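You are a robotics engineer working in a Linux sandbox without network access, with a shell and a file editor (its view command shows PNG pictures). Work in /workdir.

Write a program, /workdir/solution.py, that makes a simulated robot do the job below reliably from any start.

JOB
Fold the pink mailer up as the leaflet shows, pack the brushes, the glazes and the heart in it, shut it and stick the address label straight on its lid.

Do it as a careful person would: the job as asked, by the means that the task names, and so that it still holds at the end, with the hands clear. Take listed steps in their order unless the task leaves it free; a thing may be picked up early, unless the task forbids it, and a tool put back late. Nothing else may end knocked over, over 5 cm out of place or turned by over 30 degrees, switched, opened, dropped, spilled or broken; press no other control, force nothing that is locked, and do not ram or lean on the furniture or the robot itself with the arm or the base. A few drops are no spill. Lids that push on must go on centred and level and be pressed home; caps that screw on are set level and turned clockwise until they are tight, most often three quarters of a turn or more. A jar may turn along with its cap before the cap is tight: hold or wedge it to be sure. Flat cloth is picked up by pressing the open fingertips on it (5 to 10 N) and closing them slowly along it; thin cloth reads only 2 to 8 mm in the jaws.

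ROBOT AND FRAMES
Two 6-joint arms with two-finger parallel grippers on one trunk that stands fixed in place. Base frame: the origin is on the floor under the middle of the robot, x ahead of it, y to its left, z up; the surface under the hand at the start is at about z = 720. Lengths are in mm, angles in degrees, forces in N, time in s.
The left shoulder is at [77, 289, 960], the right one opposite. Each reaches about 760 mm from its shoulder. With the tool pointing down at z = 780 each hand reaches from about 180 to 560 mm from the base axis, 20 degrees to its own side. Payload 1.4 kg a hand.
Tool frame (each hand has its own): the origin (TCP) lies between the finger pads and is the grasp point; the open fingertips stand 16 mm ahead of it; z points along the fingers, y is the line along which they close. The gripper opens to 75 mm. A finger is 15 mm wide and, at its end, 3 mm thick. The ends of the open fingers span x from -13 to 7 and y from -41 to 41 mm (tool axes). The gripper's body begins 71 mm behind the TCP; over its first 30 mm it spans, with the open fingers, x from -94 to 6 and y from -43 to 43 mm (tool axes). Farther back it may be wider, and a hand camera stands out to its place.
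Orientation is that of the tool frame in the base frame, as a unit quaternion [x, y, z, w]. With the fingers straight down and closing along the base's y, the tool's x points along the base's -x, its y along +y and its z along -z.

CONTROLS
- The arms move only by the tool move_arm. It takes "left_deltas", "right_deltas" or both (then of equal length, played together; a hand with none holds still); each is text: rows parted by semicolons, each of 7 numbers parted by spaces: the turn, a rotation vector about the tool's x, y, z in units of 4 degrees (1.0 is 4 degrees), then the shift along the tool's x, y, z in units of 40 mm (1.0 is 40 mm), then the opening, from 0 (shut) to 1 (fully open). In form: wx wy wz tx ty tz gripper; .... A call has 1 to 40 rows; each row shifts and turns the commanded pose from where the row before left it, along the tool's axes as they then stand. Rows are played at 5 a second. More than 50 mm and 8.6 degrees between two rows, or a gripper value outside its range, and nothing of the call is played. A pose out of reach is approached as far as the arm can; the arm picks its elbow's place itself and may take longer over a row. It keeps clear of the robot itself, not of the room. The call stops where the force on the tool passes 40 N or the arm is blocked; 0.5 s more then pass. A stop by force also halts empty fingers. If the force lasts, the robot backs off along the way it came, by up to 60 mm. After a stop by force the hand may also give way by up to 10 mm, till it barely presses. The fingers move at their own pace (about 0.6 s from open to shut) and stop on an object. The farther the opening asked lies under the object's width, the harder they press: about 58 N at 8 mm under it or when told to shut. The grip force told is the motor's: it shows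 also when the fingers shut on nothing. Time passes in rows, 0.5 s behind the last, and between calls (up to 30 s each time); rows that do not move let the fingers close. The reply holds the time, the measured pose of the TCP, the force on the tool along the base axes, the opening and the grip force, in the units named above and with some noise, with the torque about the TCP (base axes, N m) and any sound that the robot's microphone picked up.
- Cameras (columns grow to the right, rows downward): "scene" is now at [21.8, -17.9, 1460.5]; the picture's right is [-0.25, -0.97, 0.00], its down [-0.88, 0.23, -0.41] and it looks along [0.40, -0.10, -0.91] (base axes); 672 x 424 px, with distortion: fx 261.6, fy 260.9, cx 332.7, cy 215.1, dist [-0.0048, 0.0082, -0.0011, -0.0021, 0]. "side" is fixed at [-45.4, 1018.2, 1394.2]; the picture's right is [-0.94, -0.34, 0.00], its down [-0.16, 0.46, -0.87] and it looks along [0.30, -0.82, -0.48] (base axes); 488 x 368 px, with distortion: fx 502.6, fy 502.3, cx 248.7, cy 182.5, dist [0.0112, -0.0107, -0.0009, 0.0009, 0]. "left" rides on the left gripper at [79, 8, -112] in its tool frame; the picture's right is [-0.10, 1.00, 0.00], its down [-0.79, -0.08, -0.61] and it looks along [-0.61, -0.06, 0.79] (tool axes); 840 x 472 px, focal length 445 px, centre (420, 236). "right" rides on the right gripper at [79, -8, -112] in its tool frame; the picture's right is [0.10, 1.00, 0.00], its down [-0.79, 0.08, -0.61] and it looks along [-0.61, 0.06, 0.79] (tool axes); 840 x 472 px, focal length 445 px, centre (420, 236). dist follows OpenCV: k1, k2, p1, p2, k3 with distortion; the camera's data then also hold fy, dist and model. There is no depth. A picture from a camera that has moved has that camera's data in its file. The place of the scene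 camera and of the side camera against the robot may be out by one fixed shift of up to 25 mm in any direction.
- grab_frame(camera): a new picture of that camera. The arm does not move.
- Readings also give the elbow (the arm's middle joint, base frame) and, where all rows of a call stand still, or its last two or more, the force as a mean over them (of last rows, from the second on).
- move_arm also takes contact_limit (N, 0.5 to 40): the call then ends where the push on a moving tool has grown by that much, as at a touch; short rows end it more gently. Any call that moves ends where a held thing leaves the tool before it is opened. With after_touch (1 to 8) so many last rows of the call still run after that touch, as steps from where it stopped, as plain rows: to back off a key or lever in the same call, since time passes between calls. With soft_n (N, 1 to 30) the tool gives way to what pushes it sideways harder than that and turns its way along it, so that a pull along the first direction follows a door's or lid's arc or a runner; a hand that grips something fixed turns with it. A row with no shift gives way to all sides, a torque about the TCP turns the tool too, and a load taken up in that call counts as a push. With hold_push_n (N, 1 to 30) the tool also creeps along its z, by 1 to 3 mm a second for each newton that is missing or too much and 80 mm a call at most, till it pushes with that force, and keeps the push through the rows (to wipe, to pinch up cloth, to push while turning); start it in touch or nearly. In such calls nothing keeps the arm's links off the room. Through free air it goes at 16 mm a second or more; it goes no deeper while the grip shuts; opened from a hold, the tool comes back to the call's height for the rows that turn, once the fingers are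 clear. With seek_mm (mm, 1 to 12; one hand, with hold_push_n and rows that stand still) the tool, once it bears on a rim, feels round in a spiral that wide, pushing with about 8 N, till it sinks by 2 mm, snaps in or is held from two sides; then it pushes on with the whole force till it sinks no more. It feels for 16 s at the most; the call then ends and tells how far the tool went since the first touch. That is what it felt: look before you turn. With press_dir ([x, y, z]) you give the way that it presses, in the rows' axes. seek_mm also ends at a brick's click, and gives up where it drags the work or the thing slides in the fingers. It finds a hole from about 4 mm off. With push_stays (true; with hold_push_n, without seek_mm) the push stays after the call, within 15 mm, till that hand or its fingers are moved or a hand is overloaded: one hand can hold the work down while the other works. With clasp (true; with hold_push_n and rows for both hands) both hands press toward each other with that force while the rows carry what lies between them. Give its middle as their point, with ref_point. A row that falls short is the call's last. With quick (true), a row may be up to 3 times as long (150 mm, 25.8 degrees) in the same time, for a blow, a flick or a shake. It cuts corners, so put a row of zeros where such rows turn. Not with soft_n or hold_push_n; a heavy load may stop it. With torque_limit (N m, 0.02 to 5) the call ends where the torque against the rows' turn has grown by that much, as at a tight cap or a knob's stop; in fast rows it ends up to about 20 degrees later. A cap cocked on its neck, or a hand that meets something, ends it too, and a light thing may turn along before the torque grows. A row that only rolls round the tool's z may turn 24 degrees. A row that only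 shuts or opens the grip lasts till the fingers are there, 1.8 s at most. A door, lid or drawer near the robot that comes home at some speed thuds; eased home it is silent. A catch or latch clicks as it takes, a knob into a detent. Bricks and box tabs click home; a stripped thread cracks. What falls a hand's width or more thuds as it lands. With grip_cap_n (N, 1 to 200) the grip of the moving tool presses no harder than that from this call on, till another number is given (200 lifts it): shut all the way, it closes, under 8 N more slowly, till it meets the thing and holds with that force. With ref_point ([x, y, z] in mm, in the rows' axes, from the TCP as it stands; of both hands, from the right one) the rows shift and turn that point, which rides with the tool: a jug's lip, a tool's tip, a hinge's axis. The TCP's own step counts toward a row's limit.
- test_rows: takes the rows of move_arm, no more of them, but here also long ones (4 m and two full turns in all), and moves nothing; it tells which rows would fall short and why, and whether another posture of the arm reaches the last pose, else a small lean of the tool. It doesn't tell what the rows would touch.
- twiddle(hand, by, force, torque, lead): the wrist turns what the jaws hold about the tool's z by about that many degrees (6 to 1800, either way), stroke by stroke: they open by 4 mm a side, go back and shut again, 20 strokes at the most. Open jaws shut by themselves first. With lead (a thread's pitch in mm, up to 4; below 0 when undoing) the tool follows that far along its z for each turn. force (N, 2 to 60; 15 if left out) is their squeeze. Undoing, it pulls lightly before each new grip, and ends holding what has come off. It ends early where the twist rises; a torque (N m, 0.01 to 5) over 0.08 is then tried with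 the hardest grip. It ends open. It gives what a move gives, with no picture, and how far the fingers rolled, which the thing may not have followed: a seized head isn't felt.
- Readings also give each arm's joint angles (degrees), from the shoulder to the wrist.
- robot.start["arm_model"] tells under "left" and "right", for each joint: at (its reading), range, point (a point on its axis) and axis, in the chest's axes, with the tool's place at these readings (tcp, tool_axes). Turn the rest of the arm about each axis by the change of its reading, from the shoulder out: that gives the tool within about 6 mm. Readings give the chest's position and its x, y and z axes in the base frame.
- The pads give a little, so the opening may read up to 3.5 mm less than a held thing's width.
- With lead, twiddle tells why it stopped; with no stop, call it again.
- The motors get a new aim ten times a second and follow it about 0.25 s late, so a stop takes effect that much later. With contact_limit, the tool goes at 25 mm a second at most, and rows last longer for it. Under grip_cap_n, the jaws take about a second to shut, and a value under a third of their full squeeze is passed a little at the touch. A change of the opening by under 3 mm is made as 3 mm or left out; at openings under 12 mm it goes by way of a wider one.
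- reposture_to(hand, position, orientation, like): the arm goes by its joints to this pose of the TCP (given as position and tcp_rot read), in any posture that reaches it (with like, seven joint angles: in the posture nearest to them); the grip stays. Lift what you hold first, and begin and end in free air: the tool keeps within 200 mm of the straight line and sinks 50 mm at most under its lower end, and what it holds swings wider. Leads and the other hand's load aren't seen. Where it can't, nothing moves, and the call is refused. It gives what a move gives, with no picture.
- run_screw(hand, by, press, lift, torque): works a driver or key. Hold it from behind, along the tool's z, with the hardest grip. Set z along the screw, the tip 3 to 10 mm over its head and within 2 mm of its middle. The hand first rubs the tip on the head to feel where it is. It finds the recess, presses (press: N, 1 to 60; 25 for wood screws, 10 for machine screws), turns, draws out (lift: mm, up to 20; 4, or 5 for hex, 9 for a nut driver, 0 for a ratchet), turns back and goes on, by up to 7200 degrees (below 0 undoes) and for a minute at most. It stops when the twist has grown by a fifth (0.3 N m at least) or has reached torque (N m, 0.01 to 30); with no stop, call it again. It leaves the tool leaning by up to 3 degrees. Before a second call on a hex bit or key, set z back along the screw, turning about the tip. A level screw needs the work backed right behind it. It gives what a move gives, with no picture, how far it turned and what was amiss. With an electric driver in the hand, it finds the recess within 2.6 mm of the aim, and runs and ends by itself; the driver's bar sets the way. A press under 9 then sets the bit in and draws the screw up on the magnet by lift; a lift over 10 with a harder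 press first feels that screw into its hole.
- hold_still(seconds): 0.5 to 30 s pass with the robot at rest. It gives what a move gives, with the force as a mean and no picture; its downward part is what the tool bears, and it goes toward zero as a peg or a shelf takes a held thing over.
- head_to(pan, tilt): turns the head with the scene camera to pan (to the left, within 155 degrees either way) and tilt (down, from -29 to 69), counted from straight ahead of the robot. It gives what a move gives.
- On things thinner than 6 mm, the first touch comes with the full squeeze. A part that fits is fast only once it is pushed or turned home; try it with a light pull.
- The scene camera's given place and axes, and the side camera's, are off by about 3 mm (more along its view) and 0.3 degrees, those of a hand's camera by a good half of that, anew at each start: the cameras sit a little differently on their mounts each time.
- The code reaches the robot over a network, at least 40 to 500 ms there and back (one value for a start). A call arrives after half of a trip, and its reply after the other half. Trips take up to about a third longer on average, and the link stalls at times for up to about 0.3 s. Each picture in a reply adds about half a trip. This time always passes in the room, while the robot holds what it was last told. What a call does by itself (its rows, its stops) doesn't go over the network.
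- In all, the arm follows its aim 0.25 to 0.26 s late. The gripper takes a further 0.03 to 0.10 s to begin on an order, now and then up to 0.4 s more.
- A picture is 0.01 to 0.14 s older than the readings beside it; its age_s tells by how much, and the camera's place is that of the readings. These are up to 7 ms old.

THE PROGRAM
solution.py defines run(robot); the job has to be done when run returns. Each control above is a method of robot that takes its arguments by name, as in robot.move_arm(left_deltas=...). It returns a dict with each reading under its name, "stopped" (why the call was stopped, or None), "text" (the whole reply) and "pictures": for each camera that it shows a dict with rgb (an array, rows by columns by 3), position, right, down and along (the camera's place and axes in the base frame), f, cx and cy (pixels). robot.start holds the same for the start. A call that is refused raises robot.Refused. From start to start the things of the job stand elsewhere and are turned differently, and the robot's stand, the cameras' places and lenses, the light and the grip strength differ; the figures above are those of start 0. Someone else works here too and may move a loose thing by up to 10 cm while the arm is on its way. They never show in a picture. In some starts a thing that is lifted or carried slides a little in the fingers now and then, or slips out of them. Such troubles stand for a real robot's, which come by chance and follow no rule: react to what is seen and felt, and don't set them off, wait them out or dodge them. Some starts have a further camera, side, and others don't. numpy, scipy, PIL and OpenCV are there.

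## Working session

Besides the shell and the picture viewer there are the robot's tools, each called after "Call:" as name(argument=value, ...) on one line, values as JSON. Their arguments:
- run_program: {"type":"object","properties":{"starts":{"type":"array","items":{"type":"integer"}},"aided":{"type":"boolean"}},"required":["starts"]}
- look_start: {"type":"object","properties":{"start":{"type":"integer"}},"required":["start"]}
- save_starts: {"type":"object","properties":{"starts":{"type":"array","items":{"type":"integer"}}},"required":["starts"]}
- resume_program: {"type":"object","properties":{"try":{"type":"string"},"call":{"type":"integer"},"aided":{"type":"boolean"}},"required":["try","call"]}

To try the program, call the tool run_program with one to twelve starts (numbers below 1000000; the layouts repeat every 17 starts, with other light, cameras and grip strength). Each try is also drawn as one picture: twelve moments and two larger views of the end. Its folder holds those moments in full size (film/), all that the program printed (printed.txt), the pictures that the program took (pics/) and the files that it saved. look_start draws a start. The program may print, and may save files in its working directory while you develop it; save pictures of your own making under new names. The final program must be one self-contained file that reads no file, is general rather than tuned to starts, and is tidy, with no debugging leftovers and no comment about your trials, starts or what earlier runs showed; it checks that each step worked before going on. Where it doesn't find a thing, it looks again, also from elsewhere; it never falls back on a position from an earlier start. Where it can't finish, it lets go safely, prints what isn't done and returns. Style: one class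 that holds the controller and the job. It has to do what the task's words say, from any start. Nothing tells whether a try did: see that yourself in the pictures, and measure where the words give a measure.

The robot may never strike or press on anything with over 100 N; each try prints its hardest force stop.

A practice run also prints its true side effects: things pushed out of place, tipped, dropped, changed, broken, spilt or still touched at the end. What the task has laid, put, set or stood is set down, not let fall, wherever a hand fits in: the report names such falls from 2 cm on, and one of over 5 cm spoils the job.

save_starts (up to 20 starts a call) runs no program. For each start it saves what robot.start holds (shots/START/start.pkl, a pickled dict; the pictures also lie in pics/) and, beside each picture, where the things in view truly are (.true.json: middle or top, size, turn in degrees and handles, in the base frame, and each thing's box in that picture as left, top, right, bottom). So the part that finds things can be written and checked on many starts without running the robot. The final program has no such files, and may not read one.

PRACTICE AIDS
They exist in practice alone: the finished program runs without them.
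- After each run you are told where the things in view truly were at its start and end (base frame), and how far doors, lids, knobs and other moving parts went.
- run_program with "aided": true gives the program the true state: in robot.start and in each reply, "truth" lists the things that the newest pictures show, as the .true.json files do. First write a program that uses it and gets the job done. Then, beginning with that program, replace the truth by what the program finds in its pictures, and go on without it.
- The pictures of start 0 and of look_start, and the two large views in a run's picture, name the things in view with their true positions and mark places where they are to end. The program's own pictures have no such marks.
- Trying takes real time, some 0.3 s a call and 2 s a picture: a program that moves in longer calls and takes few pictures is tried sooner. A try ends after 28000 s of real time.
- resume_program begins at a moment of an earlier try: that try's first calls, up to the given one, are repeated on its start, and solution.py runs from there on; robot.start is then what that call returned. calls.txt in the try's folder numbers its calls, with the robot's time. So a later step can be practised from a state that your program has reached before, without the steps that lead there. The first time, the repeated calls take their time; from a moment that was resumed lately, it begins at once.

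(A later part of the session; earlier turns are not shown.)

```bash
cd /workdir; cat dev/c7_pack.py
```

```text
    # ------------------------------------------------------------ packing

    def lies_behind(self, name, line):
        """Whether a thing was last seen in the tray, behind a line and clear of where the wings come down."""
        if name not in self.stowed:
            return False
        good = GOODS[name]
        outline = disc(good.length / 2) if name == 'heart' else oblong(good.length, good.width - 2)
        X, Y, _ = apply(self.stowed[name], np.c_[outline, 0 * outline[:, 0]]).T
        return np.abs(X).max() < 86 and line < Y.min() and Y.max() < 64

    def seek_neighbours(self, cam, name, reach, swing):
        for other in GOODS:
            if other != name and other in self.things and distance(self.things[other], self.places[name][:3, 3]) < 90:
                self.seek(cam, other, reach, swing)

    def find(self, hand, name):
        """Seeks a thing that is not where it was, with a hand's camera: first where the head sees its like."""
        self.rest(hand)
        last, tray = self.place_of(name)[:3, 3], self.box()[:3, 3]
        points = [last, tray, (last + tray) / 2, *(last + rz(angle) @ [110, 0, 0] for angle in (0, 120, 240))]
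        if self.seek(self.watch(), name, 330, 180):
            points.insert(0, self.places[name][:3, 3])
        for point in points:
            with suppress(Failed):
                cam = self.look_down(hand, point, OVERVIEW)
                if self.refit(cam, ()) and self.seek(cam, name, 130, 180, point):
                    return self.seek_neighbours(cam, name, 95, 48)
        self.keep(name, pose(last, self.places[name][:3, :3]))
        raise Failed(f'the {name} cannot be found')

    @staticmethod
    def grip_on(good, lean, roll, flip):
        """The tool's pose in the frame of a thing's top, with the fingertips just above what it lies on."""
        grip = pose([good.handle, 0, 0], rx(roll) @ rz(180 * (flip > 0)) @ ry(-lean) @ DOWN) @ pose([1, 0, 6 - TIP])
        tips = apply(grip, [(x, y * (good.width / 2 + 5), TIP) for x in (-4, 7) for y in (-1, 1)])
        return pose([0, 0, 3.5 - good.height - tips[:, 2].min()]) @ grip

    def wide_for(self, name):
        """The opening with which the fingers come down over a thing."""
        return min(GOODS[name].width + (12 if name in self.stowed else 22), 75)

    def all_but(self, name):
        return [block(self.box(), 200, 122, 0, 65), *(solid for key, solid in self.things.items() if key != name)]

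    def finger_room(self, name, T):
        """How far the open fingers stay from other things when they come down round a thing at this pose."""
        good, half = GOODS[name], self.wide_for(name) / 2 + 2
        spots = apply(T, [(good.handle + x, y, 9 - good.height) for x in (-10, 10) for y in (-half, half)])
        return min(distance(solid, spots).min() for solid in self.all_but(name))

    def crowded(self, name):
        return name not in self.stowed and self.finger_room(name, self.places[name]) < 4

    def draw_out(self, hand, name):
        """Draws a thing away from what it lies against, with the fingertips pressed on its top."""
        start = self.places[name]
        ends = [start @ pose(way) for way in ((0, 28, 0), (0, -28, 0), (28, 0, 0), (-28, 0, 0))]
        end = max(ends, key=lambda T: self.finger_room(name, T))

        def plan(twist, forward, leftward):
            first, last = (self.standing(tilted(forward, leftward, twist), apply(T, [14, 0, 0])) for T in (start, end))
            return [pose([0, 0, 30]) @ first, first, last]

        ranges = [(-180, 0, 180), (-30, 10, 50), (-40, 0, 40)]
        above, first, last = plan(*self.choose(hand, plan, ranges, [dict(opening=0, ignore=GOODS)] * 3))
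        self.go(hand, above, 0)
        self.move(hand, pose([0, 0, 6]) @ first, step=8)
        self.settle(hand, tries=2)
        self.move(hand, first, push=[0, 0, -5], step=3)
        self.say('on top', hand)
        self.move(hand, last, push=3 * unit((last - first)[:3, 3]) - [0, 0, 5], step=3)
        self.say('drawn', hand)
        self.move(hand, pose([0, 0, 30]) @ last, push=[0, 0, 0], step=6)
        self.keep(name, end)

    def carry_plan(self, hand, name, target, lean, ranges, merit=None, first=0):
        """The grip on a thing, and its next place, that suit both the picking up and, from stage 3, the setting down."""
        good, wide, start = GOODS[name], self.wide_for(name), self.place_of(name)

        def plan(*values):
            grip = self.grip_on(good, *values[:3])
            A, B = start @ grip, target(*values[3:]) @ grip
            return [A @ VIEW, pose([0, 0, 30]) @ A, A, pose([0, 0, 85]) @ B, B][first:]

        stages = [dict(opening=wide), dict(opening=wide, ignore=[name]),
                  dict(opening=wide, touch='all', ignore=[name, 'board', 'floor']),
                  dict(opening=good.width), dict(opening=good.width + 7, touch='all', ignore=['floor', name])]
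        ranges = [(-45, 15, lean), (-good.roll, 0, good.roll), (-1, 0, 1), *ranges]
        values = self.choose(hand, plan, ranges, stages[first:], merit, jumps=(0, -1))
        self.planned = self.box()
        return self.grip_on(good, *values[:3]), target(*values[3:])

    def pack_plan(self, hand, name, first=0):
        """How a thing is carried into the tray."""
        good, row = GOODS[name], GOODS[name].row
        if name == 'heart':
            row += np.clip(self.stowed['glazes'][1, 3] - GOODS['glazes'].end + 1, -5, 0)

        def target(around):
            return self.box() @ pose([0, row, CARD + good.height], rz(good.yaw + 180 * (around > 0)))

        return self.carry_plan(hand, name, target, 45, [(-1, 0, 1)], first=first)

    def fetch_plan(self, hand, name):
        """How a thing is carried to a free and handy place on the table."""
        good = GOODS[name]
        solids = self.all_but(name)
        rim = rim_points(oblong(good.length, good.width), 10)[0] - [0, 0, good.height - 3]

        def target(x, y, yaw):
            return pose([x, -SIDE[hand] * y, TABLE + good.height], rz(yaw))

        def merit(*values):
            points = apply(target(*values[3:]), rim)
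            return min(points[:, 0].min() - self.edge, *(distance(solid, points).min() - 15 for solid in solids)) / 25

        return self.carry_plan(hand, name, target, 65, [(350, 420, 500), (60, 220, 460), (-180, 0, 180)], merit)

    def next_carry(self, hand, name, enough):
        """The way into the tray or, if no grip suits both that and where a thing lies, to a handier place."""
        self.room = 9.0
        with suppress(Failed):
            plan = self.pack_plan(hand, name)
            if self.room > enough:
                return plan
        return self.fetch_plan(hand, name)

    def reach_for(self, hand, name, enough):
        """Brings the open fingers down round a thing that the hand's camera sees. Returns the grip and the next place."""
        higher = 0.0
        for _ in range(6):
            if self.crowded(name):
                self.draw_out(hand, name)
            grip, place = self.next_carry(hand, name, enough)
            planned = self.place_of(name)
            self.go(hand, planned @ grip @ VIEW, self.wide_for(name))
            cam = self.shot(hand)
            if not self.seek(cam, name, 35, 18):
                raise Failed(f'the {name} had moved')
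            self.seek_neighbours(cam, name, 45, 18)
            if np.abs(difference(self.places[name], planned)).max() < 14 and not self.crowded(name):
                T = pose([0, 0, higher]) @ self.places[name] @ grip
                self.move(hand, pose([0, 0, 24]) @ T, step=10)
                self.settle(hand, tries=2)
                self.move(hand, T, step=6)
                if self.miss(hand)[2] < 4:
                    return grip, place
                self.say('blocked', hand)
                self.move(hand, pose([0, 0, 30]) @ T, step=8)
                higher += 2.5
        raise Failed(f'the fingers do not get round the {name}')

    def pick(self, hand, name, enough):
        """Picks a thing up. Returns the grip on it and its next place."""
        arm, good = self.arms[hand], GOODS[name]
        grip, place = self.reach_for(hand, name, enough)
        self.settle(hand, tries=1)
        self.move(hand, opening=0, grip_cap_n=12)
        self.say('gripped', hand)
        if not -6 < arm.opening - good.width < 5:
            raise Failed(f'the fingers missed the {name}')
        self.things.pop(name, None)
        along = np.linspace(-1, 1, 7) * (good.length - good.width) / 2
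        arm.cargo = np.c_[apply(inverse(grip), [(x, 0, -good.height / 2) for x in along]), np.full(7, good.width / 2)]
        arm.source = pose([0, 0, 30]) @ arm.goal
        self.move(hand, arm.source, step=8)
        return grip, place

    def put(self, hand, name, T, slide=np.zeros(3)):
        """Sets down what a hand has carried to above a pose. With a slide, it comes down short of it and ends beyond it."""
        arm, good = self.arms[hand], GOODS[name]
        self.say('carried', hand)
        if self.fallen or arm.opening < good.width - 8:
            self.fallen = True
            raise Failed(f'the {name} slipped out of the fingers')
        short = pose(-0.7 * slide) @ T
        self.move(hand, pose([0, 0, 30]) @ T, pose([0, 0, 24]) @ short, step=10)
        self.settle(hand, tries=2)
        self.move(hand, pose([0, 0, 4]) @ short, step=5)
        if self.miss(hand)[2] > 9:
            raise Failed(f'something is in the way of the {name}')
        T = pose(slide) @ T
        self.move(hand, pose([0, 0, 4]) @ T, T, step=3)
        self.move(hand, push=[0, 0, -2])
        self.say('set', hand)
        arm.cargo = NO_CARGO
        self.move(hand, opening=good.width + 7, push=[0, 0, 0], grip_cap_n=200)
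        self.move(hand, pose([0, 0, 24]) @ T, step=6)

    def inspect(self, hand, name):
        """Raises a hand out of the tray and sees where a thing has come to lie."""
        self.move(hand, pose([0, 0, 65]) @ self.arms[hand].goal, step=12)
        cam = self.look_down(hand, self.place_of(name)[:3, 3], OVERVIEW)
        if not (self.refit(cam, ()) and self.seek(cam, name, 30, 18)):
            self.find(hand, name)
        self.say('packed')

    def pack(self, hand, name):
        """Carries a thing on its way into the tray. There the heart pushes what lies behind it to the back."""
        good = GOODS[name]
        self.pack_plan(hand, name, first=3 * (name not in self.stowed))
        enough = min(0.45, self.room - 0.15)
        yield
        grip, place = self.pick(hand, name, enough)
        if not self.over_tray(place[:3, 3]):
            self.go(hand, pose([0, 0, 50]) @ place @ grip)
            self.put(hand, name, place @ grip)
            return self.keep(name, place)
        T = self.approach(hand, [pose([0, 0, z]) @ place @ grip for z in (85, 0)], None)[1]
        slide = self.box()[:3, 1] * (good.end - good.row) * (name == 'heart')
        self.put(hand, name, T, slide)
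        self.keep(name, pose(slide / 2) @ T @ inverse(grip))
        self.inspect(hand, name)

    def nudge_back(self, hand, name):
        """Pushes a thing in the tray back into its row: with shut fingers, which open for the last of the way."""
        good, lies = GOODS[name], self.stowed[name]
        X, Y = lies[:2, 3]
        first = Y - (good.width / 2 + 8 * abs(lies[1, 0])) / abs(lies[0, 0]) - 12
        last = good.end - good.width / 2 - 4
        spread = 2 * max(last - max(first, 10), 0)

        def plan(lean, roll, flip):
            R = self.box()[:3, :3] @ rx(roll) @ rz(180 * (flip > 0)) @ ry(-lean) @ DOWN
            near, far = (self.standing(R, apply(self.box(), [X, y, CARD + 4 + gap / 2 * abs(np.sin(np.radians(roll)))]))
                         for y, gap in ((first, 0), (last - spread / 2, spread)))
            return [pose([0, 0, 85]) @ near, near, far]

        stages = [dict(opening=0), *(dict(opening=gap, touch='all', ignore=['floor']) for gap in (0, spread))]
        path = plan(*self.choose(hand, plan, [(-45, 15, 45), (-10, 0, 14 if spread else 30), (-1, 0, 1)], stages))
        yield
        path = self.approach(hand, path, 0)
        self.move(hand, pose([0, 0, 20]) @ path[1], step=10)
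        self.settle(hand, tries=2)
        self.move(hand, path[1], step=6)
        if self.miss(hand)[2] < 8:
            self.move(hand, path[2], opening=spread, ramp=True, step=4)
            self.settle(hand, tries=1)
            self.say('nudged', hand)
            self.move(hand, pose(self.box()[:3, :3] @ [0, -6, 2]) @ path[2], step=6)
            self.stowed[name] = pose([X, good.end, lies[2, 3]])
        self.leeway += 2
        self.inspect(hand, name)
```

```bash
cd /workdir; cat dev/c6_lid.py; cat dev/c9_job.py
```

```text
    # ------------------------------------------------------------ the lid

    def fold_wing(self, hand):
        """One finger curls a wing forward; the other one then backs the lid, and the two overfold the crease."""
        s, name = SIDE[hand], hand + ' wing'
        frame = self.crease(name) @ pose(R=rz(90 * s))      # x to the right, y up the lid, z toward the tray
        # The wing's angle, the front fingertip's place outside the crease and before the lid, the opening.
        curl = [(0, 36, -14, 20), (10, 36, 12, 30), (35, 30, 34, 45), (60, 19, 42, 55), (90, 0, 40, 52),
                (112, -15, 32, 42), (132, -26, 25, 30), (155, -31, 14.5, 17)]

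        def plan(height, lean, askew):
            R = rx(-90) @ rz(90 - 90 * s + s * askew) @ ry(lean) @ DOWN
            poses = [frame @ pose([s * out, 122 + height, ahead], R) @ pose([-7, s * gap / 2, -TIP])
                     for _, out, ahead, gap in curl]
            coming, going = (pose(frame[:3, :3] @ shift) for shift in ([s * 30, 30, -5], [s * 50, 20, 0]))
            return [coming @ poses[0], *poses, going @ poses[3]]

        stages = [dict(opening=gap, touch='card', folds={name: angle}, ignore=[name, 'lid'])
                  for angle, _, _, gap in (curl[0], *curl, curl[3])]
        path = plan(*self.choose(hand, plan, [(58, 64, 72), (42, 55, 70), (-4, 2, 18)], stages))
        hold = OTHER[hand], [{}, {name: 90}, {name: 150}], self.occupied(hand, path, 50)
        holder = self.wall_hold(*hold) if self.stowed else self.floor_hold(*hold, (-10, 25, 60), 19, 30)
        yield
        path = self.approach(hand, path, curl[0][3])
        self.hold(holder)
        for T, (angle, _, _, gap) in zip(path[1:], curl):
            self.move(hand, T, opening=gap, ramp=True, push=frame[:3, 0] * -s * 1.5 * (angle > 50), step=7, firm=False)
            if angle in (0, 155):
                self.settle(hand, within=2, tries=1)
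            self.say('wing %d' % angle, hand)
        self.take(self.robot.hold_still(seconds=8))
        self.unfinished.discard(name)
        self.say('held', hand)
        for k in (6, 5, 4):
            self.move(hand, path[1 + k], opening=curl[k][3], ramp=True, push=[0, 0, 0], step=10, firm=False)
        self.move(hand, path[-1], step=12)
        self.expect({name: 88}, 10)
        self.rest(hand)
        self.let_go(holder.hand)
        self.watch(name)

    def fold_flap(self, hand):
        states = ((20, 0), (50, -16), (75, -32), (100, -48), (122, -60), (148, -72), (118, -55), (85, -38))
        return self.swing(hand, 'flap', [{'flap': flap, 'lid': lid} for flap, lid in states], {'flap': 81, 'lid': -32})

    def shut_lid(self, hand):
        """Takes lid and flap between the jaws, bends the flap in past the front wall and presses the lid home."""
        s, open_at = SIDE[hand], 90 - self.angles()['lid']

        def heading(angle):
            return np.array([0, -np.cos(np.radians(angle)), np.sin(np.radians(angle))])

        def spots(rise, bend):
            """The crease of the flap, and where the fingertips bear on the lid and on the flap."""
            edge = np.array([0, 59, 64.25]) + 114.5 * heading(rise)
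            return (edge, edge - (27 if rise < 40 else 22) * heading(rise) + CARD / 2 * heading(rise + 90),
                    edge + 32 * heading(rise - bend) + CARD / 2 * heading(rise - bend + 90))

        steps = []      # the rear fingertip's place, the hand's lean toward the front, the opening, the creases
        for rise, behind in ((open_at, 12), ((open_at + 82) / 2, 2), (82, 1)) if open_at > 75 else ():
            steps.append((spots(rise, 80)[0] + 22 * heading(-100) + [0, behind, 0], 8, 75, rise, 80))
        steps += [(spots(rise, 80)[1], lean, 75, rise, 80) for rise, lean in ((64, -2), (50, -6), (38, 0))
                  if rise < max(open_at + 8, 40)]
        for rise, bend in ((38, 88), (38, 101), (37, 113), (36, 124), (28, 123), (22, 118), (18, 114)):
            _, rear, front = spots(rise, bend)
            lean = np.degrees(np.arctan2(*(rear - front)[:0:-1]))
            steps.append((rear, lean, np.linalg.norm(rear - front), rise, bend))
        steps += [(spots(rise, 90)[1], lean, gap, rise, 98)
                  for rise, lean, gap in ((16, 18, 50), (14, 4, 62), (8, 2, 64), (1, 2, 64))]

        def plan(across, outward):
            poses = [self.box() @ pose(rear + [s * across, 0, 0], rx(lean) @ ry(s * outward) @ rz(90 + 90 * s) @ DOWN)
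                     @ pose([-1.5, s * gap / 2, -TIP]) for rear, lean, gap, _, _ in steps]
            return [poses[0] @ pose([0, 0, -70]), *poses]

        stages = [dict(opening=gap, touch='card', folds={'lid': 90 - rise, 'flap': bend}, ignore=['lid', 'flap'])
                  for _, _, gap, rise, bend in (steps[0], *steps)]
        path = plan(*self.choose(hand, plan, [(10, 30, 45), (0, 20, 35)], stages))
        holder = self.wall_hold(OTHER[hand], [stage['folds'] for stage in stages[1::3]], self.occupied(hand, path[::2], 75))
        if self.handles():
            self.label_plan('right')    # the mailer cannot be slid once it is shut
        yield
        path = self.approach(hand, path, 75)
        self.hold(holder)
        for k, (_, _, gap, rise, bend) in enumerate(steps, 1):
            push = heading(rise - 90) * np.interp(rise, (50, 110), (2.5, 0))
            push += heading(rise - bend - 90) * (bend - 80) / 16 * (rise > 17)
            self.move(hand, path[k], opening=gap, ramp=True, step=7, firm=False, push=self.box()[:3, :3] @ push)
            if rise == open_at or 17 < rise < 40:
                self.settle(hand, within=2, tries=2)
            self.say('shut %d %d' % (rise, bend), hand)
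            if bend == 80 and np.linalg.norm(self.miss(hand)) > 19:
                self.move(hand, *path[k - 1::-1], push=[0, 0, 0], firm=False)
                self.unfinished |= {side + ' wing' for side in HANDS}
                raise Failed('a wing catches on its wall')
        self.move(hand, push=[0, 0, -12])
        self.say('pressed', hand)
        self.move(hand, push=[0, 0, 0])
        self.move(hand, pose([0, 0, 55]) @ self.arms[hand].goal, step=10)
        self.expect(SHUT, 3)
        self.let_go(holder.hand)
        self.check_lid(hand)

    def check_lid(self, hand):
        """Sees from the side how far the lid is down."""
        self.rest(hand)
        for hand in (hand, OTHER[hand]):
            with suppress(Failed):
                way = self.box()[:3, :3] @ [-SIDE[hand], 0, -0.6]
                cam = self.look(hand, apply(self.box(), [0, 0, 70]), way, (200, 240, 330))
                self.rest(hand)
                if self.refit(cam, ['lid', 'flap']):
                    self.say('lid checked')
                    return
        self.watch('lid')

    # ------------------------------------------------------------ the job

    def recover(self, *creases):
        """Takes both hands away and sees how the mailer and these creases stand."""
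        for hand in sorted(HANDS, key=lambda hand: hand == self.carrier):
            try:
                self.withdraw(hand)
            except Failed:      # stopped on its way: it goes on from there
                self.withdraw(hand)
        self.loosen(10, 5)
        self.watch(*creases)

    def until_done(self, what, todo, make_step, wish, creases=(), tries=6):
        """Repeats a step until `todo` no longer names any hands that it is left to."""
        for _ in range(tries):
            if not todo():
                break
            try:
                self.perform(make_step, todo(), wish)
            except Failed as trouble:
                self.note('TROUBLE', what, trouble, where(trouble))
                self.recover(*creases)
            self.say('STEP ' + what)
        if todo():
            raise Failed(what + ' did not work')
        self.mark(what.replace(' ', '_'))

    def bend(self, panel, least, make_step, wish, tries=6):
        """Repeats a step until a panel in the middle, or the two of its kind, stay bent by this much."""
        creases = {hand: panel if panel in PANELS else f'{hand} {panel}' for hand in HANDS}

        def todo():
            return [hand for hand, name in creases.items() if self.angles()[name] < least or name in self.unfinished]

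        self.until_done(f'bending the {panel} by {least} degrees', todo, make_step, wish, sorted({*creases.values()}), tries)

    def unrolled(self):
        return [hand for hand in HANDS if hand not in self.seated]

    def recover_walls(self, sides, keep_up):
        """Sees how the side walls stand after a trouble. A hand that holds the back wall up may keep hold of it."""
        walls, arm = [f'{side} {part}' for side in sides for part in ('outer', 'inner')], self.arms.get(self.carrier)
        if keep_up and arm and arm.retreat and 0.6 < arm.opening < 6:
            with suppress(Failed):
                self.withdraw(OTHER[self.carrier])
                self.move(self.carrier, arm.retreat[0], step=3)
                self.loosen(10, 5)
                self.watch(*walls)
                return
        x, P, raised = self.x.copy(), self.P.copy(), self.angles()['back'] > 15
        self.recover(*['back'] * (len(sides) == 2), *walls)
        if raised and self.angles()['back'] < 15:
            self.x, self.P = x, P       # the blank has tipped onto its lid
            self.expect({'back': 26}, 4)

    def fold_walls(self):
        """Rolls both side walls; one hand holds the mailer while the other one works."""
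        for attempt in range(10):
            todo = self.unrolled()
            if not todo:
                break
            try:
                if len(todo) == 1:
                    self.perform(self.roll, todo, 'second wall')
                elif self.angles()['back'] < 20 and not self.carrier:
                    self.perform(lambda hand: self.raise_back(hand, 64, 30), HANDS, 'back')
                else:
                    self.perform(self.roll, [OTHER[self.carrier]] if self.carrier else todo, 'first wall')
            except Failed as trouble:
                self.note('TROUBLE walls', trouble, where(trouble))
                self.recover_walls(todo, keep_up=attempt % 3 > 0)
            self.say('STEP roll')
            self.mark('wall%d' % len(self.unrolled()))
        if self.unrolled():
            raise Failed('rolling the side walls did not work')
        self.mark('tray')

    def fold(self):
        self.bend('back ear', 80, self.fold_back_ear, 'back ear')
        self.bend('front', 38, self.raise_front, 'front')
        self.bend('front', 66, self.overfold_front, 'overfold')
        self.bend('front ear', 80, self.fold_front_ear, 'front ear')
        self.bend('inner', 9, self.lift_inner_wall, 'side')
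        self.fold_walls()
        self.fold_lid()

    def fold_lid(self):
        self.bend('wing', 80, self.fold_wing, 'lid')
        self.bend('flap', 68, self.fold_flap, 'lid')

    def hands_for(self, name):
        hand = 'left' if self.place_of(name)[1, 3] > -60 else 'right'
        return [hand, OTHER[hand]] if name in self.stowed else [hand]

    def stow(self, name):
        """Brings a thing into the tray and into its row. After a trouble it is sought; after a fall it is set down anew."""
        self.leeway, self.fallen, lost = 0.0, False, False
        for _ in range(12):
            try:
                if lost:
                    self.find(self.hands_for(name)[0], name)
                fallen, self.fallen, lost = self.fallen, False, False
                if not fallen and self.lies_behind(name, GOODS[name].line - self.leeway):
                    break
                straight = self.lies_behind(name, -36) and abs(self.stowed[name][0, 0]) > 0.85
                step = self.nudge_back if straight and name != 'heart' and not fallen else self.pack
                self.rest(OTHER[self.hands_for(name)[0]])
                self.perform(lambda hand: step(hand, name), self.hands_for(name), 'lid')
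            except Failed as trouble:
                self.note('TROUBLE', name, trouble, where(trouble))
                self.recover()
                lost = True
            self.say('STEP ' + name)
        if name not in self.stowed:
            raise Failed(f'packing the {name} did not work')
        self.mark('packed_' + name)

    def fill(self):
        for name in GOODS:
            self.stow(name)
        self.rest(*HANDS)

    def shut(self):
        for _ in range(5):
            with suppress(Failed):
                if self.angles()['lid'] < 30:
                    self.fold_lid()
                return self.bend('lid', 80, self.shut_lid, 'lid', tries=1)
        raise Failed('the lid does not stay shut')

    def label(self):
        self.until_done('laying the label', lambda: [] if self.label_laid else ['right'], self.stick_label, 'lid', tries=5)
        self.until_done('pressing the label on', lambda: [] if self.label_off else HANDS, self.press_label, 'lid', tries=2)
        if self.label_off[0] > 10 or self.label_off[1] > 5:
            print('The label is stuck %.0f mm and %.0f degrees off its place.' % self.label_off)

    def work(self):
        steps = [('find the things', self.survey), ('fold the mailer', self.fold), ('pack the goods', self.fill),
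                 ('shut the lid', self.shut), ('stick the label on', self.label)]
        try:
            while steps:
                steps[0][1]()
                steps.pop(0)
        except (Failed, self.robot.Refused) as trouble:
            print(f'Stopped: {trouble}. Not done:', ', '.join(name for name, _ in steps))
            for hand in HANDS:
                with suppress(Failed, self.robot.Refused):
                    self.withdraw(hand)
        else:
            print('The mailer is folded, packed, shut and labelled.')


def run(robot):
    Packer(robot).work()
```

View /workdir/runs/095_start99/film.png

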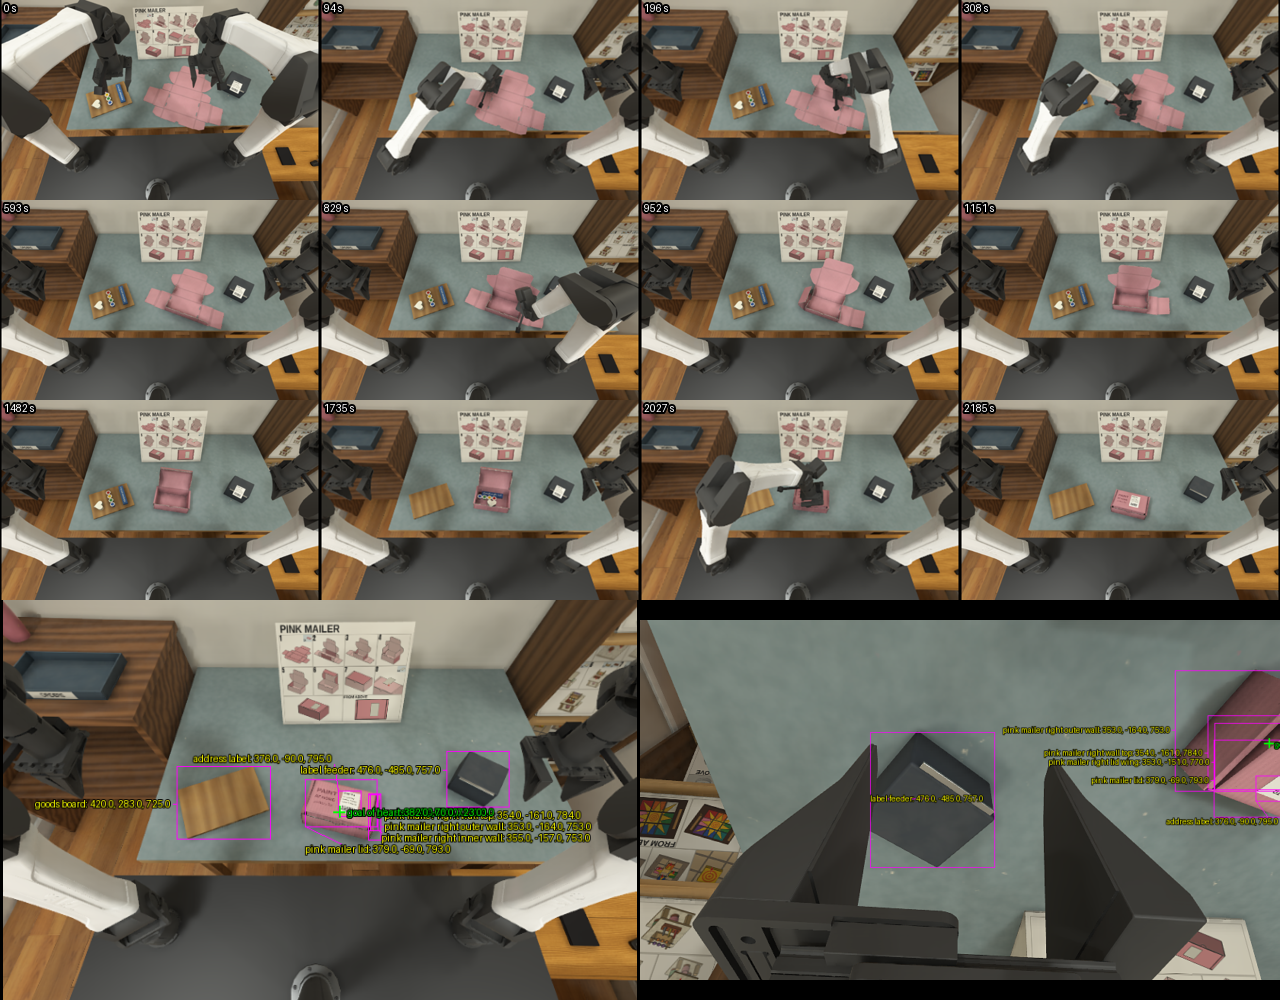

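```bash
cd /workdir; awk '/^#666 /,/^#802 /' runs/095_start99/log.txt | sed -E 's/F89 B[0-9]+ //; s/lfe89 lbe89 rfe89 rbe89 lo89 lt8[56] li93 ro89 rt9[12] ri8[67] //; s/lfe-4 lbe-4 //' | cut -c1-290 | head -70
```

```text
#666 t1591 packed | box[410, -80, 721] y-99 t0 L-31 T80 lw92 rw92 | off [-3.8 -0.9 -0.2] lt+4 bru [-1.6 42.3 11. ] y-179 t0; gla [-0.5  3.  12. ] y-180 t0
#666 t1591 STEP glazes | box[410, -80, 721] y-99 t0 L-31 T80 lw92 rw92 | off [-3.8 -0.9 -0.2] lt+4 bru [-1.6 42.3 11. ] y-179 t0; gla [-0.5  3.  12. ] y-180 t0
  rehearsed lid right [406.2 -80.9 -99.2] 0.98 False
  track right 77 0.74 moved [-0.1 -0.1  0. ]
#675 t1613 nudged r miss[-1.1 -0.4 -0.1] F[ 1 -2  1] o0 | 
  track right 207 0.96 moved [ 1.5 -1.4 -0.3]
  seek right glazes 0.54 [ -7.  -31.2   0. ]
#679 t1618 packed | box[410, -80, 721] y-99 t0 L-31 T80 lw92 rw92 | off [-2.4 -2.4 -0.4] lt+4 bru [-1.8 43.3 11. ] y-180 t0; gla [ 0.6 15.3 12. ] y-180 t0
#679 t1618 STEP glazes | box[410, -80, 721] y-99 t0 L-31 T80 lw92 rw92 | off [-2.4 -2.4 -0.4] lt+4 bru [-1.8 43.3 11. ] y-180 t0; gla [ 0.6 15.3 12. ] y-180 t0
  rehearsed lid right [407.6 -82.4 -99.4] 0.85 False
  seek right glazes 0.60 [-0.8 -0.3 -0.5]
#685 t1629 blocked r miss[-0.8  1.7  6.3] F[ 1 -2  6] o38 | 
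  seek right glazes 0.60 [0.8 0.3 0.5]
#691 t1638 blocked r miss[ 0.7 -1.   4.4] F[ 0 -1  4] o38 | 
  seek right glazes 0.61 [-0.5 -0.4  0. ]
#699 t1650 gripped r miss[0.1 1.5 2.7] F[ 0 -1  5] o26 | box[411, -80, 721] y-99 t0 L-30
  track right 54 0.65 moved [ 0.4 -0.1  0.3]
#702 t1652 carried r miss[ 0.3 -1.7 -4.4] F[ 1  2 -2] o26 | 
#708 t1660 set r miss[ 1.4 -1.8  6.4] F[-1  0 10] o26 | 
  track right 215 0.95 moved [-1.2 -0.4  0.1]
  seek right glazes 0.62 [ 0.9 -0.1  0.5]
#713 t1666 packed | box[411, -80, 721] y-99 t0 L-30 T80 lw92 rw92 | off [-4.2 -2.9 -0.1] lt+5 bru [-1.8 43.3 11. ] y-180 t0; gla [-30.4   0.2  12. ] y-179 t0
#713 t1666 STEP glazes | box[411, -80, 721] y-99 t0 L-30 T80 lw92 rw92 | off [-4.2 -2.9 -0.1] lt+5 bru [-1.8 43.3 11. ] y-180 t0; gla [-30.4   0.2  12. ] y-179 t0
  rehearsed lid right [406.8 -82.9 -99.1] 1.02 False
  track right 77 0.74 moved [0.7 0.7 0.1]
#721 t1678 nudged r miss[-0.7  0.6  0.4] F[ 1 -3  0] o0 | box[412, -80, 721] y-99 t0
  track right 209 0.96 moved [ 2.1 -0.2 -0.1]
  seek right glazes 0.52 [-1.3  0.2  0.5]
#725 t1683 packed | box[412, -80, 721] y-99 t0 L-30 T80 lw92 rw92 | off [-2.3 -2.5 -0.1] lt+5 bru [-1.8 43.3 11. ] y-180 t0; gla [-30.9  16.4  12. ] y-180 t0
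#725 t1683 STEP glazes | box[412, -80, 721] y-99 t0 L-30 T80 lw92 rw92 | off [-2.3 -2.5 -0.1] lt+5 bru [-1.8 43.3 11. ] y-180 t0; gla [-30.9  16.4  12. ] y-180 t0
MARK packed_glazes call 725 time 1683 cpu 173
  rehearsed lid left [409.7 -82.5 -99.1] 1.82 False
  seek left heart 0.89 [-0.4 -2.3  0. ]
#734 t1702 gripped l miss[-0.5 -0.7 -2. ] F[0 0 2] o53 | 
  track left 130 0.55 moved [-0.9  0.3  0.2]
#737 t1710 carried l miss[ 1.8 -2.6 -0.1] F[0 1 1] o53 | 
#743 t1718 set l miss[ 1.1 -3.2 -3.1] F[-3 -3  1] o53 | box[411, -80, 721] y-99 t0
  track left 200 0.96 moved [-0.9 -0.5 -0.1]
  seek left heart 0.89 [ 2.1 -1.8  0. ]
#748 t1727 packed | box[412, -80, 721] y-99 t0 L-30 T80 lw92 rw92 | off [-4.1 -2.7  0. ] lt+6 bru [-1.8 43.3 11. ] y-180 t0; gla [-30.9  16.4  12. ] y-180 t0; hea [  2.5 -21.9  11. ] y0 t0
#748 t1727 STEP heart | box[412, -80, 721] y-99 t0 L-30 T80 lw92 rw92 | off [-4.1 -2.7  0. ] lt+6 bru [-1.8 43.3 11. ] y-180 t0; gla [-30.9  16.4  12. ] y-180 t0; hea [  2.5 -21.9  11. ] y0 t0
MARK packed_heart call 748 time 1727 cpu 175
MARK bending_the_wing_by_80_degrees call 749 time 1734 cpu 175
MARK bending_the_flap_by_68_degrees call 749 time 1734 cpu 175
  label plan [-4.  -0.  35.6 42.4] [171.   26.8 -12.5]
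  rehearsed lid left [407.9 -82.7 -99. ] 0.71 False
  track left 231 0.80 moved [ 0.1 -1.  -0.5]
#757 t1754 holds r miss[ 0.6  2.2 -1.2] F[ 0 -2 12] o0 | 
#760 t1758 shut 120 80 l miss[-0.7  1.9 -0.5] F[3 6 0] o75 | ro90
#761 t1760 shut 101 80 l miss[0.3 6.8 2.7] F[2 6 1] o75 | B90 L-17
#762 t1762 shut 82 80 l miss[1.  3.3 4.5] F[1 3 1] o75 | B91 L2
#763 t1763 shut 64 80 l miss[0.9 0.8 4.9] F[0 1 1] o75 | L21
#764 t1765 shut 50 80 l miss[ 0.1 -0.2  1.1] F[2 2 1] o75 | box[411, -80, 721] y-99 t0 L37
#767 t1768 shut 38 80 l miss[-0.6  1.7  1.7] F[-1 -1  2] o75 | L48
#770 t1771 shut 38 88 l miss[-3.1 -3.9 -2.9] F[ 0 -2  1] o44 | L54 T90
#773 t1773 shut 38 101 l miss[-4.6 -2.5 -2.5] F[1 1 0] o39 | box[412, -80, 721] y-99 t0 T104
#776 t1777 shut 37 113 l miss[-3.3 -0.1 -0.5] F[-4 -5  4] o33 | B90 L53 T120
#779 t1780 shut 36 124 l miss[-1.4  2.2  1.6] F[ 0 -2  2] o29 | L52 T132
#782 t1783 shut 28 123 l miss[1.1 4.5 4.5] F[0 0 4] o30 | L56 T134
#785 t1785 shut 22 118 l miss[1.2 3.8 3.7] F[-1 -3  2] o33 | L62 T129
#788 t1788 shut 18 114 l miss[1.3 1.6 1. ] F[ 1  2 -1] o33 | B91 L69 T126
#789 t1790 shut 16 98 l miss[ 2.8  0.6 -1. ] F[0 0 4] o51 | L72 T101
#790 t1791 shut 14 98 l miss[ 2.8  1.2 -1.5] F[-2 -2  2] o62 | L76 T100
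#791 t1792 shut 8 98 l miss[2.8 2.5 1.4] F[-1  0  2] o65 | L79 T98
#792 t1793 shut 1 98 l miss[ 2.9  3.2 10.6] F[-2 -1 12] o65 | L80 T97
#793 t1794 pressed l miss[2.2 1.3 8.4] F[-3 -2 18] o65 | 
  track left 198 0.47 moved [-1.4 -1.1  0.2]
  gauge lid expected 93 likely [66. 74.] range 69507
  gauge flap expected 89 likely [ 76. 108.] range 5488
  track left 237 0.65 moved [-2.9  6.9  0.6]
```

```bash
cd /workdir; sed -n 1,140p dev/c0_head.py | grep -n -A14 "GOODS\b" | head -60; cat runs/095_start99/printed.txt | tail -5; ls runs/095_start99/pics | tail -60 | tr '\n' ' '
```

```text
skipped seat
The label is stuck 33 mm and 9 degrees off its place.
done (np.float64(33.22040477186155), np.float64(9.499999999999998))
661_left.json 661_left.png 672_left.json 672_left.png 675_right.json 675_right.png 685_right.json 685_right.png 689_left.json 689_left.png 698_left.json 698_left.png 709_left.json 709_left.png 712_right.json 712_right.png 722_right.json 722_right.png 724_right.json 724_right.png 731_right.json 731_right.png 738_right.json 738_right.png 746_right.json 746_right.png 757_right.json 757_right.png 759_right.json 759_right.png 769_right.json 769_right.png 772_left.json 772_left.png 781_left.json 781_left.png 792_left.json 792_left.png 796_left.json 796_left.png 846_left.json 846_left.png 850_left.json 850_left.png 894_left.json 894_left.png 897_left.json 897_left.png 942_left.json 942_left.png 945_left.json 945_left.png 988_left.json 988_left.png 991_right.json 991_right.png 997_right.json 997_right.png 999_right.json 999_right.png 
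```

```bash
cd /workdir; grep -n -B2 -A10 "^GOODS\|^class Good\|^Good" dev/c0_head.py | head -50; grep -n "def " dev/c2_see.py
```

```text
276-# The goods: their measures (the jaws close across the width), where along their length they are gripped, and in the
277-# tray their turn, the row in which they are set down, the row to which they are then nudged and the line to stay behind.
278:GOODS = {
279-    'brushes': SimpleNamespace(length=130, width=28, height=16, handle=0, roll=14, yaw=0, row=10, end=43.5, line=26),
280-    'glazes': SimpleNamespace(length=112, width=26, height=18, handle=0, roll=14, yaw=0, row=1, end=16.5, line=1),
281-    'heart': SimpleNamespace(length=49, width=54, height=17, handle=-10, roll=10, yaw=90, row=-26, end=-18, line=-53),
282-}
283-OVERVIEW = (270, 310, 380)          # from how far a hand's camera sees the whole tray
284-LABEL = pose([22, 2, 65.5])         # the label's place on the lid
285-NIP = np.array([0, -27.0, 0])       # where the fingertips pinch the label
286-VIEW = pose([30, 0, -70])           # from a grip back to where the hand's camera sees the whole thing between the fingers
287-
288-
3:    def shot(self, name):
9:    def develop(self, name, picture):
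24:    def allow_for_glare(self, cam):
32:    def camera(self, cam, x=None):
39:    def robot_mask(self, cam):
63:    def box(self, x=None):
67:    def angles(self, x=None):
70:    def assume(self, index, value, spread):
76:    def expect(self, angles, spread):
80:    def bent(self, name, peak):
84:    def loosen(self, shift, swing):
88:    def silhouette(self, cam, T, poses):
98:    def outline(self, cam, T, poses):
117:    def pink_edges(cam, uv, n, reach):
131:    def track(self, cam, rounds=9):
156:    def track_near(self, cam):
167:    def outline_slopes(self, cam, x):
169:        def view(x):
190:    def top_view(self, cam, image, frame, half, scale, height=0.0):
199:    def votes(cam):
203:    def misfit(self, cam):
213:    def search_mailer(self, cam, swing):
232:    def gauge(self, cam, name):
248:    def paint(look, yaw, scale, slant, ground):
253:        def fill(canvas, outline, colour, shift=0.0):
265:    def screens(self, name):
274:    def match(self, cam, name, frame, reach, yaws, scale, ground):
286:        def shades(rgb):
290:        def sums(image, template):
312:    def locate(self, cam, name, frame, reach, swing, ground):
320:    def keep(self, name, T):
335:    def find_things(self, cam):
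365:    def place_of(self, name):
369:    def over_tray(self, point):
372:    def ground(self, point):
378:    def looks_white(self, cam, T):
383:    def seek(self, cam, name, reach, swing, centre=None):
```

```bash
cd /workdir; python3 - <<'E'
from PIL import Image
ims=[Image.open(f'runs/095_start99/pics/{n}.png') for n in ('672_left','675_right','685_right','689_left','712_right','724_right')]
W=Image.new('RGB',(1260,708))
for i,im in enumerate(ims): W.paste(im.resize((420,236)) if 0 else im.resize((420*1,236*1)),((i%3)*420,(i//3)*236))
W.crop((0,0,1260,472)).save('/tmp/m.png')
E
grep -n "right\|left" runs/095_start99/calls.txt | sed -n 1,0p; sed -n 676,682p runs/095_start99/calls.txt | cut -c1-150
```

```text
676 1614.4 s move_arm
677 1616.2 s move_arm
678 1618.6 s move_arm
679 1618.7 s grab_frame
680 1623.8 s move_arm
681 1623.8 s grab_frame
682 1626.4 s move_arm
```

```bash
cd /workdir; sed -n 186,198p dev/c2_see.py; sed -n 244,397p dev/c2_see.py; grep -n -A32 "^LOOKS" dev/c0_head.py
```

```text
                J[panel == k, FOLDS.start + CREASES.index(name)] = ((moved - uv[panel == k]) * n[panel == k]).sum(1) * 10
                name = parent
        return uv, n, J

    def top_view(self, cam, image, frame, half, scale, height=0.0):
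        """A picture redrawn as seen from above, on a plane of a frame; `scale` is mm a pixel."""
        X, Y = np.meshgrid(np.arange(-half[0], half[0] + 0.1, scale), np.arange(-half[1], half[1] + 0.1, scale))
        uv, depth = project(cam, self.camera(cam), apply(frame, np.stack([X, Y, np.full_like(X, height)], -1)))
        uv[depth < 20] = -99
        uv = np.clip(uv, -99, 9999).astype(np.float32)
        return cv2.remap(image, uv[..., 0], uv[..., 1], cv2.INTER_LINEAR)

    @staticmethod

    # ------------------------------------------------------------ finding the other things

    @staticmethod
    def paint(look, yaw, scale, slant, ground):
        """A thing as it is redrawn from above, and the area to compare. `slant` is where its sides show."""
        size = int(np.linalg.norm(look[0], axis=1).max() / scale) + 1
        image, area = np.full((2 * size + 1, 2 * size + 1, 3), ground, np.uint8), np.zeros((2 * size + 1,) * 2, np.uint8)

        def fill(canvas, outline, colour, shift=0.0):
            corners = (outline @ rz(yaw)[:2, :2].T + shift) / scale + size
            cv2.fillPoly(canvas, [np.round(corners * 16).astype(np.int32)], colour, cv2.LINE_8, 4)

        fill(area, look[0], 1)
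        for outline, colour, height in look[1:]:
            for depth in np.arange(0, height, scale):
                fill(image, outline, np.multiply(colour, 0.6 if sum(colour) > 200 else 0.8).tolist(), slant * depth)
        for outline, colour, _ in look[1:]:
            fill(image, outline, colour)
        return cv2.GaussianBlur(image.astype(np.float32), (0, 0), 0.8), area.astype(np.float32)

    def screens(self, name):
        """The outlines of what may hide one of the goods or be taken for it: the panels, and the goods packed before it."""
        for panel, T in panel_poses(self.angles()).items():
            yield apply(self.box() @ T, [(*corner, 0) for corner in PANELS[panel][3]])
        for other in list(GOODS)[:list(GOODS).index(name)]:
            if other in self.stowed:
                corners = oblong(GOODS[other].length, GOODS[other].width)
                yield apply(self.place_of(other), [(*corner, 0) for corner in corners])

    def match(self, cam, name, frame, reach, yaws, scale, ground):
        """The best likeness of a thing whose top lies in the plane of a frame, and its pose there."""
        eye = apply(inverse(frame), self.camera(cam)[:3, 3])
        half = (np.linalg.norm(LOOKS[name][0], axis=1).max() // scale + 1 + np.ceil(np.divide(reach, scale))) * scale
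        seen = np.float32(self.top_view(cam, 1 - cam.hidden, frame, half, scale) > 0.99)
        for p in self.screens(name) if name in GOODS else ():
            p = apply(inverse(frame), p)
            if p[:, 2].max() > -8:
                high = np.clip(p[:, 2:], 0, 0.9 * eye[2])
                corners = (p + (p - eye) * high / (eye[2] - high))[:, :2]
                cv2.fillPoly(seen, [np.round((corners + half) / scale).astype(np.int32)], 0)

        def shades(rgb):
            """The box of brushes is glossy, so only its hue counts."""
            return 128 * (rgb + 8) / (rgb.mean(-1, keepdims=True) + 8) if name == 'brushes' else rgb

        def sums(image, template):
            return cv2.matchTemplate(image, template, cv2.TM_CCORR).astype(float)

        view = (shades(self.top_view(cam, cam.rgb, frame, half, scale)) - 128) * seen[..., None]
        channels, squares, best = cv2.split(view), (view ** 2).sum(-1), (-1.0, frame)
        for yaw in yaws:
            image, area = self.paint(LOOKS[name], yaw, scale, eye[:2] / eye[2], ground)
            image = (shades(image) - shades(image)[area > 0].mean(0)) * area[..., None]
            count = np.maximum(sums(seen, area), 1)
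            view_sum = np.array([sums(channel, area) for channel in channels])
            image_sum = np.array([sums(seen, channel) for channel in cv2.split(image)])
            both = sums(view, image) - (view_sum * image_sum).sum(0) / count
            view_spread = sums(squares, area) - (view_sum ** 2).sum(0) / count
            image_spread = sums(seen, (image ** 2).sum(-1)) - (image_sum ** 2).sum(0) / count
            whole = (image ** 2).sum()
            score = both / np.sqrt(np.maximum(view_spread, 0.15 * whole) * np.maximum(image_spread, 0.7 * whole))
            v, u = np.unravel_index(score.argmax(), score.shape)
            if score[v, u] > best[0]:
                shift = (np.array([u, v]) - (np.array(score.shape[::-1]) - 1) / 2) * scale
                best = (score[v, u], frame @ pose([*shift, 0], rz(yaw)))
        return best

    def locate(self, cam, name, frame, reach, swing, ground):
        """Seeks a thing within a reach and a swing of a frame, coarsely and then finely."""
        fine = np.linalg.norm(self.camera(cam)[:3, 3] - frame[:3, 3]) / cam.fx * 0.7
        coarse = max(np.ptp(LOOKS[name][0], axis=0).min() / 24, 1.4 * fine)
        frame = self.match(cam, name, frame, np.multiply(reach, (1, 1)), np.arange(-swing, swing + 1, 6), coarse, ground)[1]
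        frame = self.match(cam, name, frame, (2 * coarse,) * 2, np.arange(-6, 6.1, 2), (coarse * fine) ** 0.5, ground)[1]
        return self.match(cam, name, frame, (coarse,) * 2, np.arange(-1.5, 1.6, 0.5), fine, ground)

    def keep(self, name, T):
        """Notes where the top of a thing is, and the room that it takes up."""
        self.places[name] = T
        self.stowed.pop(name, None)
        if name in GOODS and self.over_tray(T[:3, 3]):
            self.stowed[name] = inverse(self.box()) @ T
            self.things.pop(name, None)
        elif name in GOODS:
            self.things[name] = block(T, GOODS[name].length, GOODS[name].width, -GOODS[name].height, 0)
        elif name == 'leaflet':
            self.things[name] = prism(T @ pose(R=rx(-25)), oblong(440, 300, 150), -200, 310)
        else:
            self.things[name] = prism(T, *{'board': (oblong(174, 244), -BOARD, 0), 'label': (oblong(56, 82), -4, 3),
                                           'feeder': (oblong(124, 122, 45), -FEEDER, 0)}[name])

    def find_things(self, cam):
        """Finds the furnishings, the board, the goods and the feeder in a picture of the whole table."""
        view = self.top_view(cam, cam.rgb * (1 - cam.hidden[..., None]), pose([550, 0, TABLE]), (350, 900), 5.0)
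        x, y, light = np.arange(200, 901, 5), np.arange(-900, 901, 5), view.mean(-1)
        green = (view[..., 1] - view[..., 0]) / (light + 8)
        middle, far = np.abs(y) < 450, x > 450
        green -= np.percentile(green[np.outer(middle, far & (x < 700)) & (light > 60)], 75)
        table, wood = (green > -0.09) & (light > 60), (green < -0.19) & (view[..., 2] < 0.9 * view[..., 1])
        off = (table[middle].sum(0) < 0.15 * wood[middle].sum(0)) & (x < 450)
        self.edge = x[off].max(initial=0) + 5
        bare = table[:, far].sum(1) < 0.1 * (light[:, far] > 0).sum(1)
        for hand, s in SIDE.items():
            side = np.abs(y[bare & (-s * y > 400)]).min(initial=900) + 30
            self.things[hand + ' furniture'] = block(pose([800, -s * (side + 300), 0]), 800, 600, 0, 900 if s < 0 else 2000)
        for name, centre, top, reach, swing, ground in (
                ('leaflet', (720, 0), 0, (300, 250), 42, GREEN), ('feeder', (420, -420), FEEDER, 280, 66, GREEN),
                ('glazes', (450, 330), BOARD + GOODS['glazes'].height, 330, 180, WOOD)):
            score, T = self.locate(cam, name, pose([*centre, TABLE + top], rz(-90)), reach, swing, ground)
            self.note('found', name, '%.2f' % score, T[:3, 3])
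            if score < 0.5:
                return False
            self.keep(name, T)
        self.keep('label', self.places['feeder'])
        board = pose([0, 0, -GOODS['glazes'].height]) @ self.places['glazes']
        self.keep('board', self.locate(cam, 'board', board, 60, 18, GREEN)[1])
        for name, y in (('brushes', 75), ('heart', -75)):
            self.keep(name, board @ pose([0, y, GOODS[name].height], rz(-90 * (name == 'heart'))))
            self.seek(cam, name, 60, 180)
        return True

    def place_of(self, name):
        """The pose of a thing's top, as it was last seen; what lies in the tray goes along with it."""
        return self.box() @ self.stowed[name] if name in self.stowed else self.places[name]

    def over_tray(self, point):
        return (np.abs(apply(inverse(self.box()), point)[:2]) < (98, 62)).all()

    def ground(self, point):
        """The height over the table, and the colour, of what lies under a point."""
        if self.over_tray(point):
            return CARD, SHADED_PINK
        return (BOARD, WOOD) if distance(self.things['board'], np.array([*point[:2], TABLE + 1])) < 0 else (0, GREEN)

    def looks_white(self, cam, T):
        """Whether a picture shows mostly white about the middle of a thing's top."""
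        view = self.top_view(cam, cam.rgb, T, (10, 10), 1.0)
        return np.mean(view[..., 1] > np.maximum(0.82 * view[..., 0], 50)) > 0.55

    def seek(self, cam, name, reach, swing, centre=None):
        """Whether a picture shows one of the goods within a reach of a centre, or of where it was. Keeps its place."""
        last, found = self.place_of(name), [(0.0, None)]
        centre = last[:3, 3] if centre is None else centre
        for height, colour in {self.ground(centre)} if reach < 100 else {(CARD, SHADED_PINK), (BOARD, WOOD), (0, GREEN)}:
            frame = pose([*centre[:2], TABLE + height + GOODS[name].height], last[:3, :3])
            score, T = self.locate(cam, name, frame, reach, swing, colour)
            score -= 0.15 * (self.ground(T[:3, 3])[0] != height) + (T[0, 3] < self.edge - 10)
            found.append((score - 0.3 * (name == 'heart' and not self.looks_white(cam, T)), T))
        score, T = max(found, key=lambda entry: entry[0])
        self.note('seek', cam.name, name, '%.2f' % score, T is not None and difference(T, last)[[0, 1, 5]])
        if score < (0.45 if reach < 50 else 0.55):
            return False
        self.keep(name, T)
        return True
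314:LOOKS = make_looks()
315-BOARD, FEEDER = 10.0, 75.0      # heights of the goods' board and of the label's feeder
316-
317-
318-# ---------------------------------------------------------------- what is estimated
319-# One Gaussian estimate holds the mailer's place and creases and the errors of the cameras and arms.
320-
321-BOX = slice(0, 3)
322-FOLDS = slice(3, 3 + len(CREASES))
323-ERRORS = {'scene': slice(FOLDS.stop, FOLDS.stop + 6),
324-          'left': slice(FOLDS.stop + 6, FOLDS.stop + 26),
325-          'right': slice(FOLDS.stop + 26, FOLDS.stop + 46)}
326-STATES = ERRORS['right'].stop
327-SCENE_SPREAD = [12, 12, 15, 0.3, 0.3, 0.3]
328-# An arm's errors: six joint offsets, shift and tilt of its base, the camera's mount, sag of the wrist.
329-ARM_SPREAD = [0.7, 0.8, 0.6, 3, 2.5, 3, 9, 4, 2, 0.5, 0.6, 1.5, 1.5, 2.5, 0.2, 0.2, 0.2, 0.02, 0.2, 0.4]
330-SHOT_SPREAD = [0.4, 0.4, 0.4, 0.08, 0.08, 0.08]     # what differs from one picture to the next
331-
```

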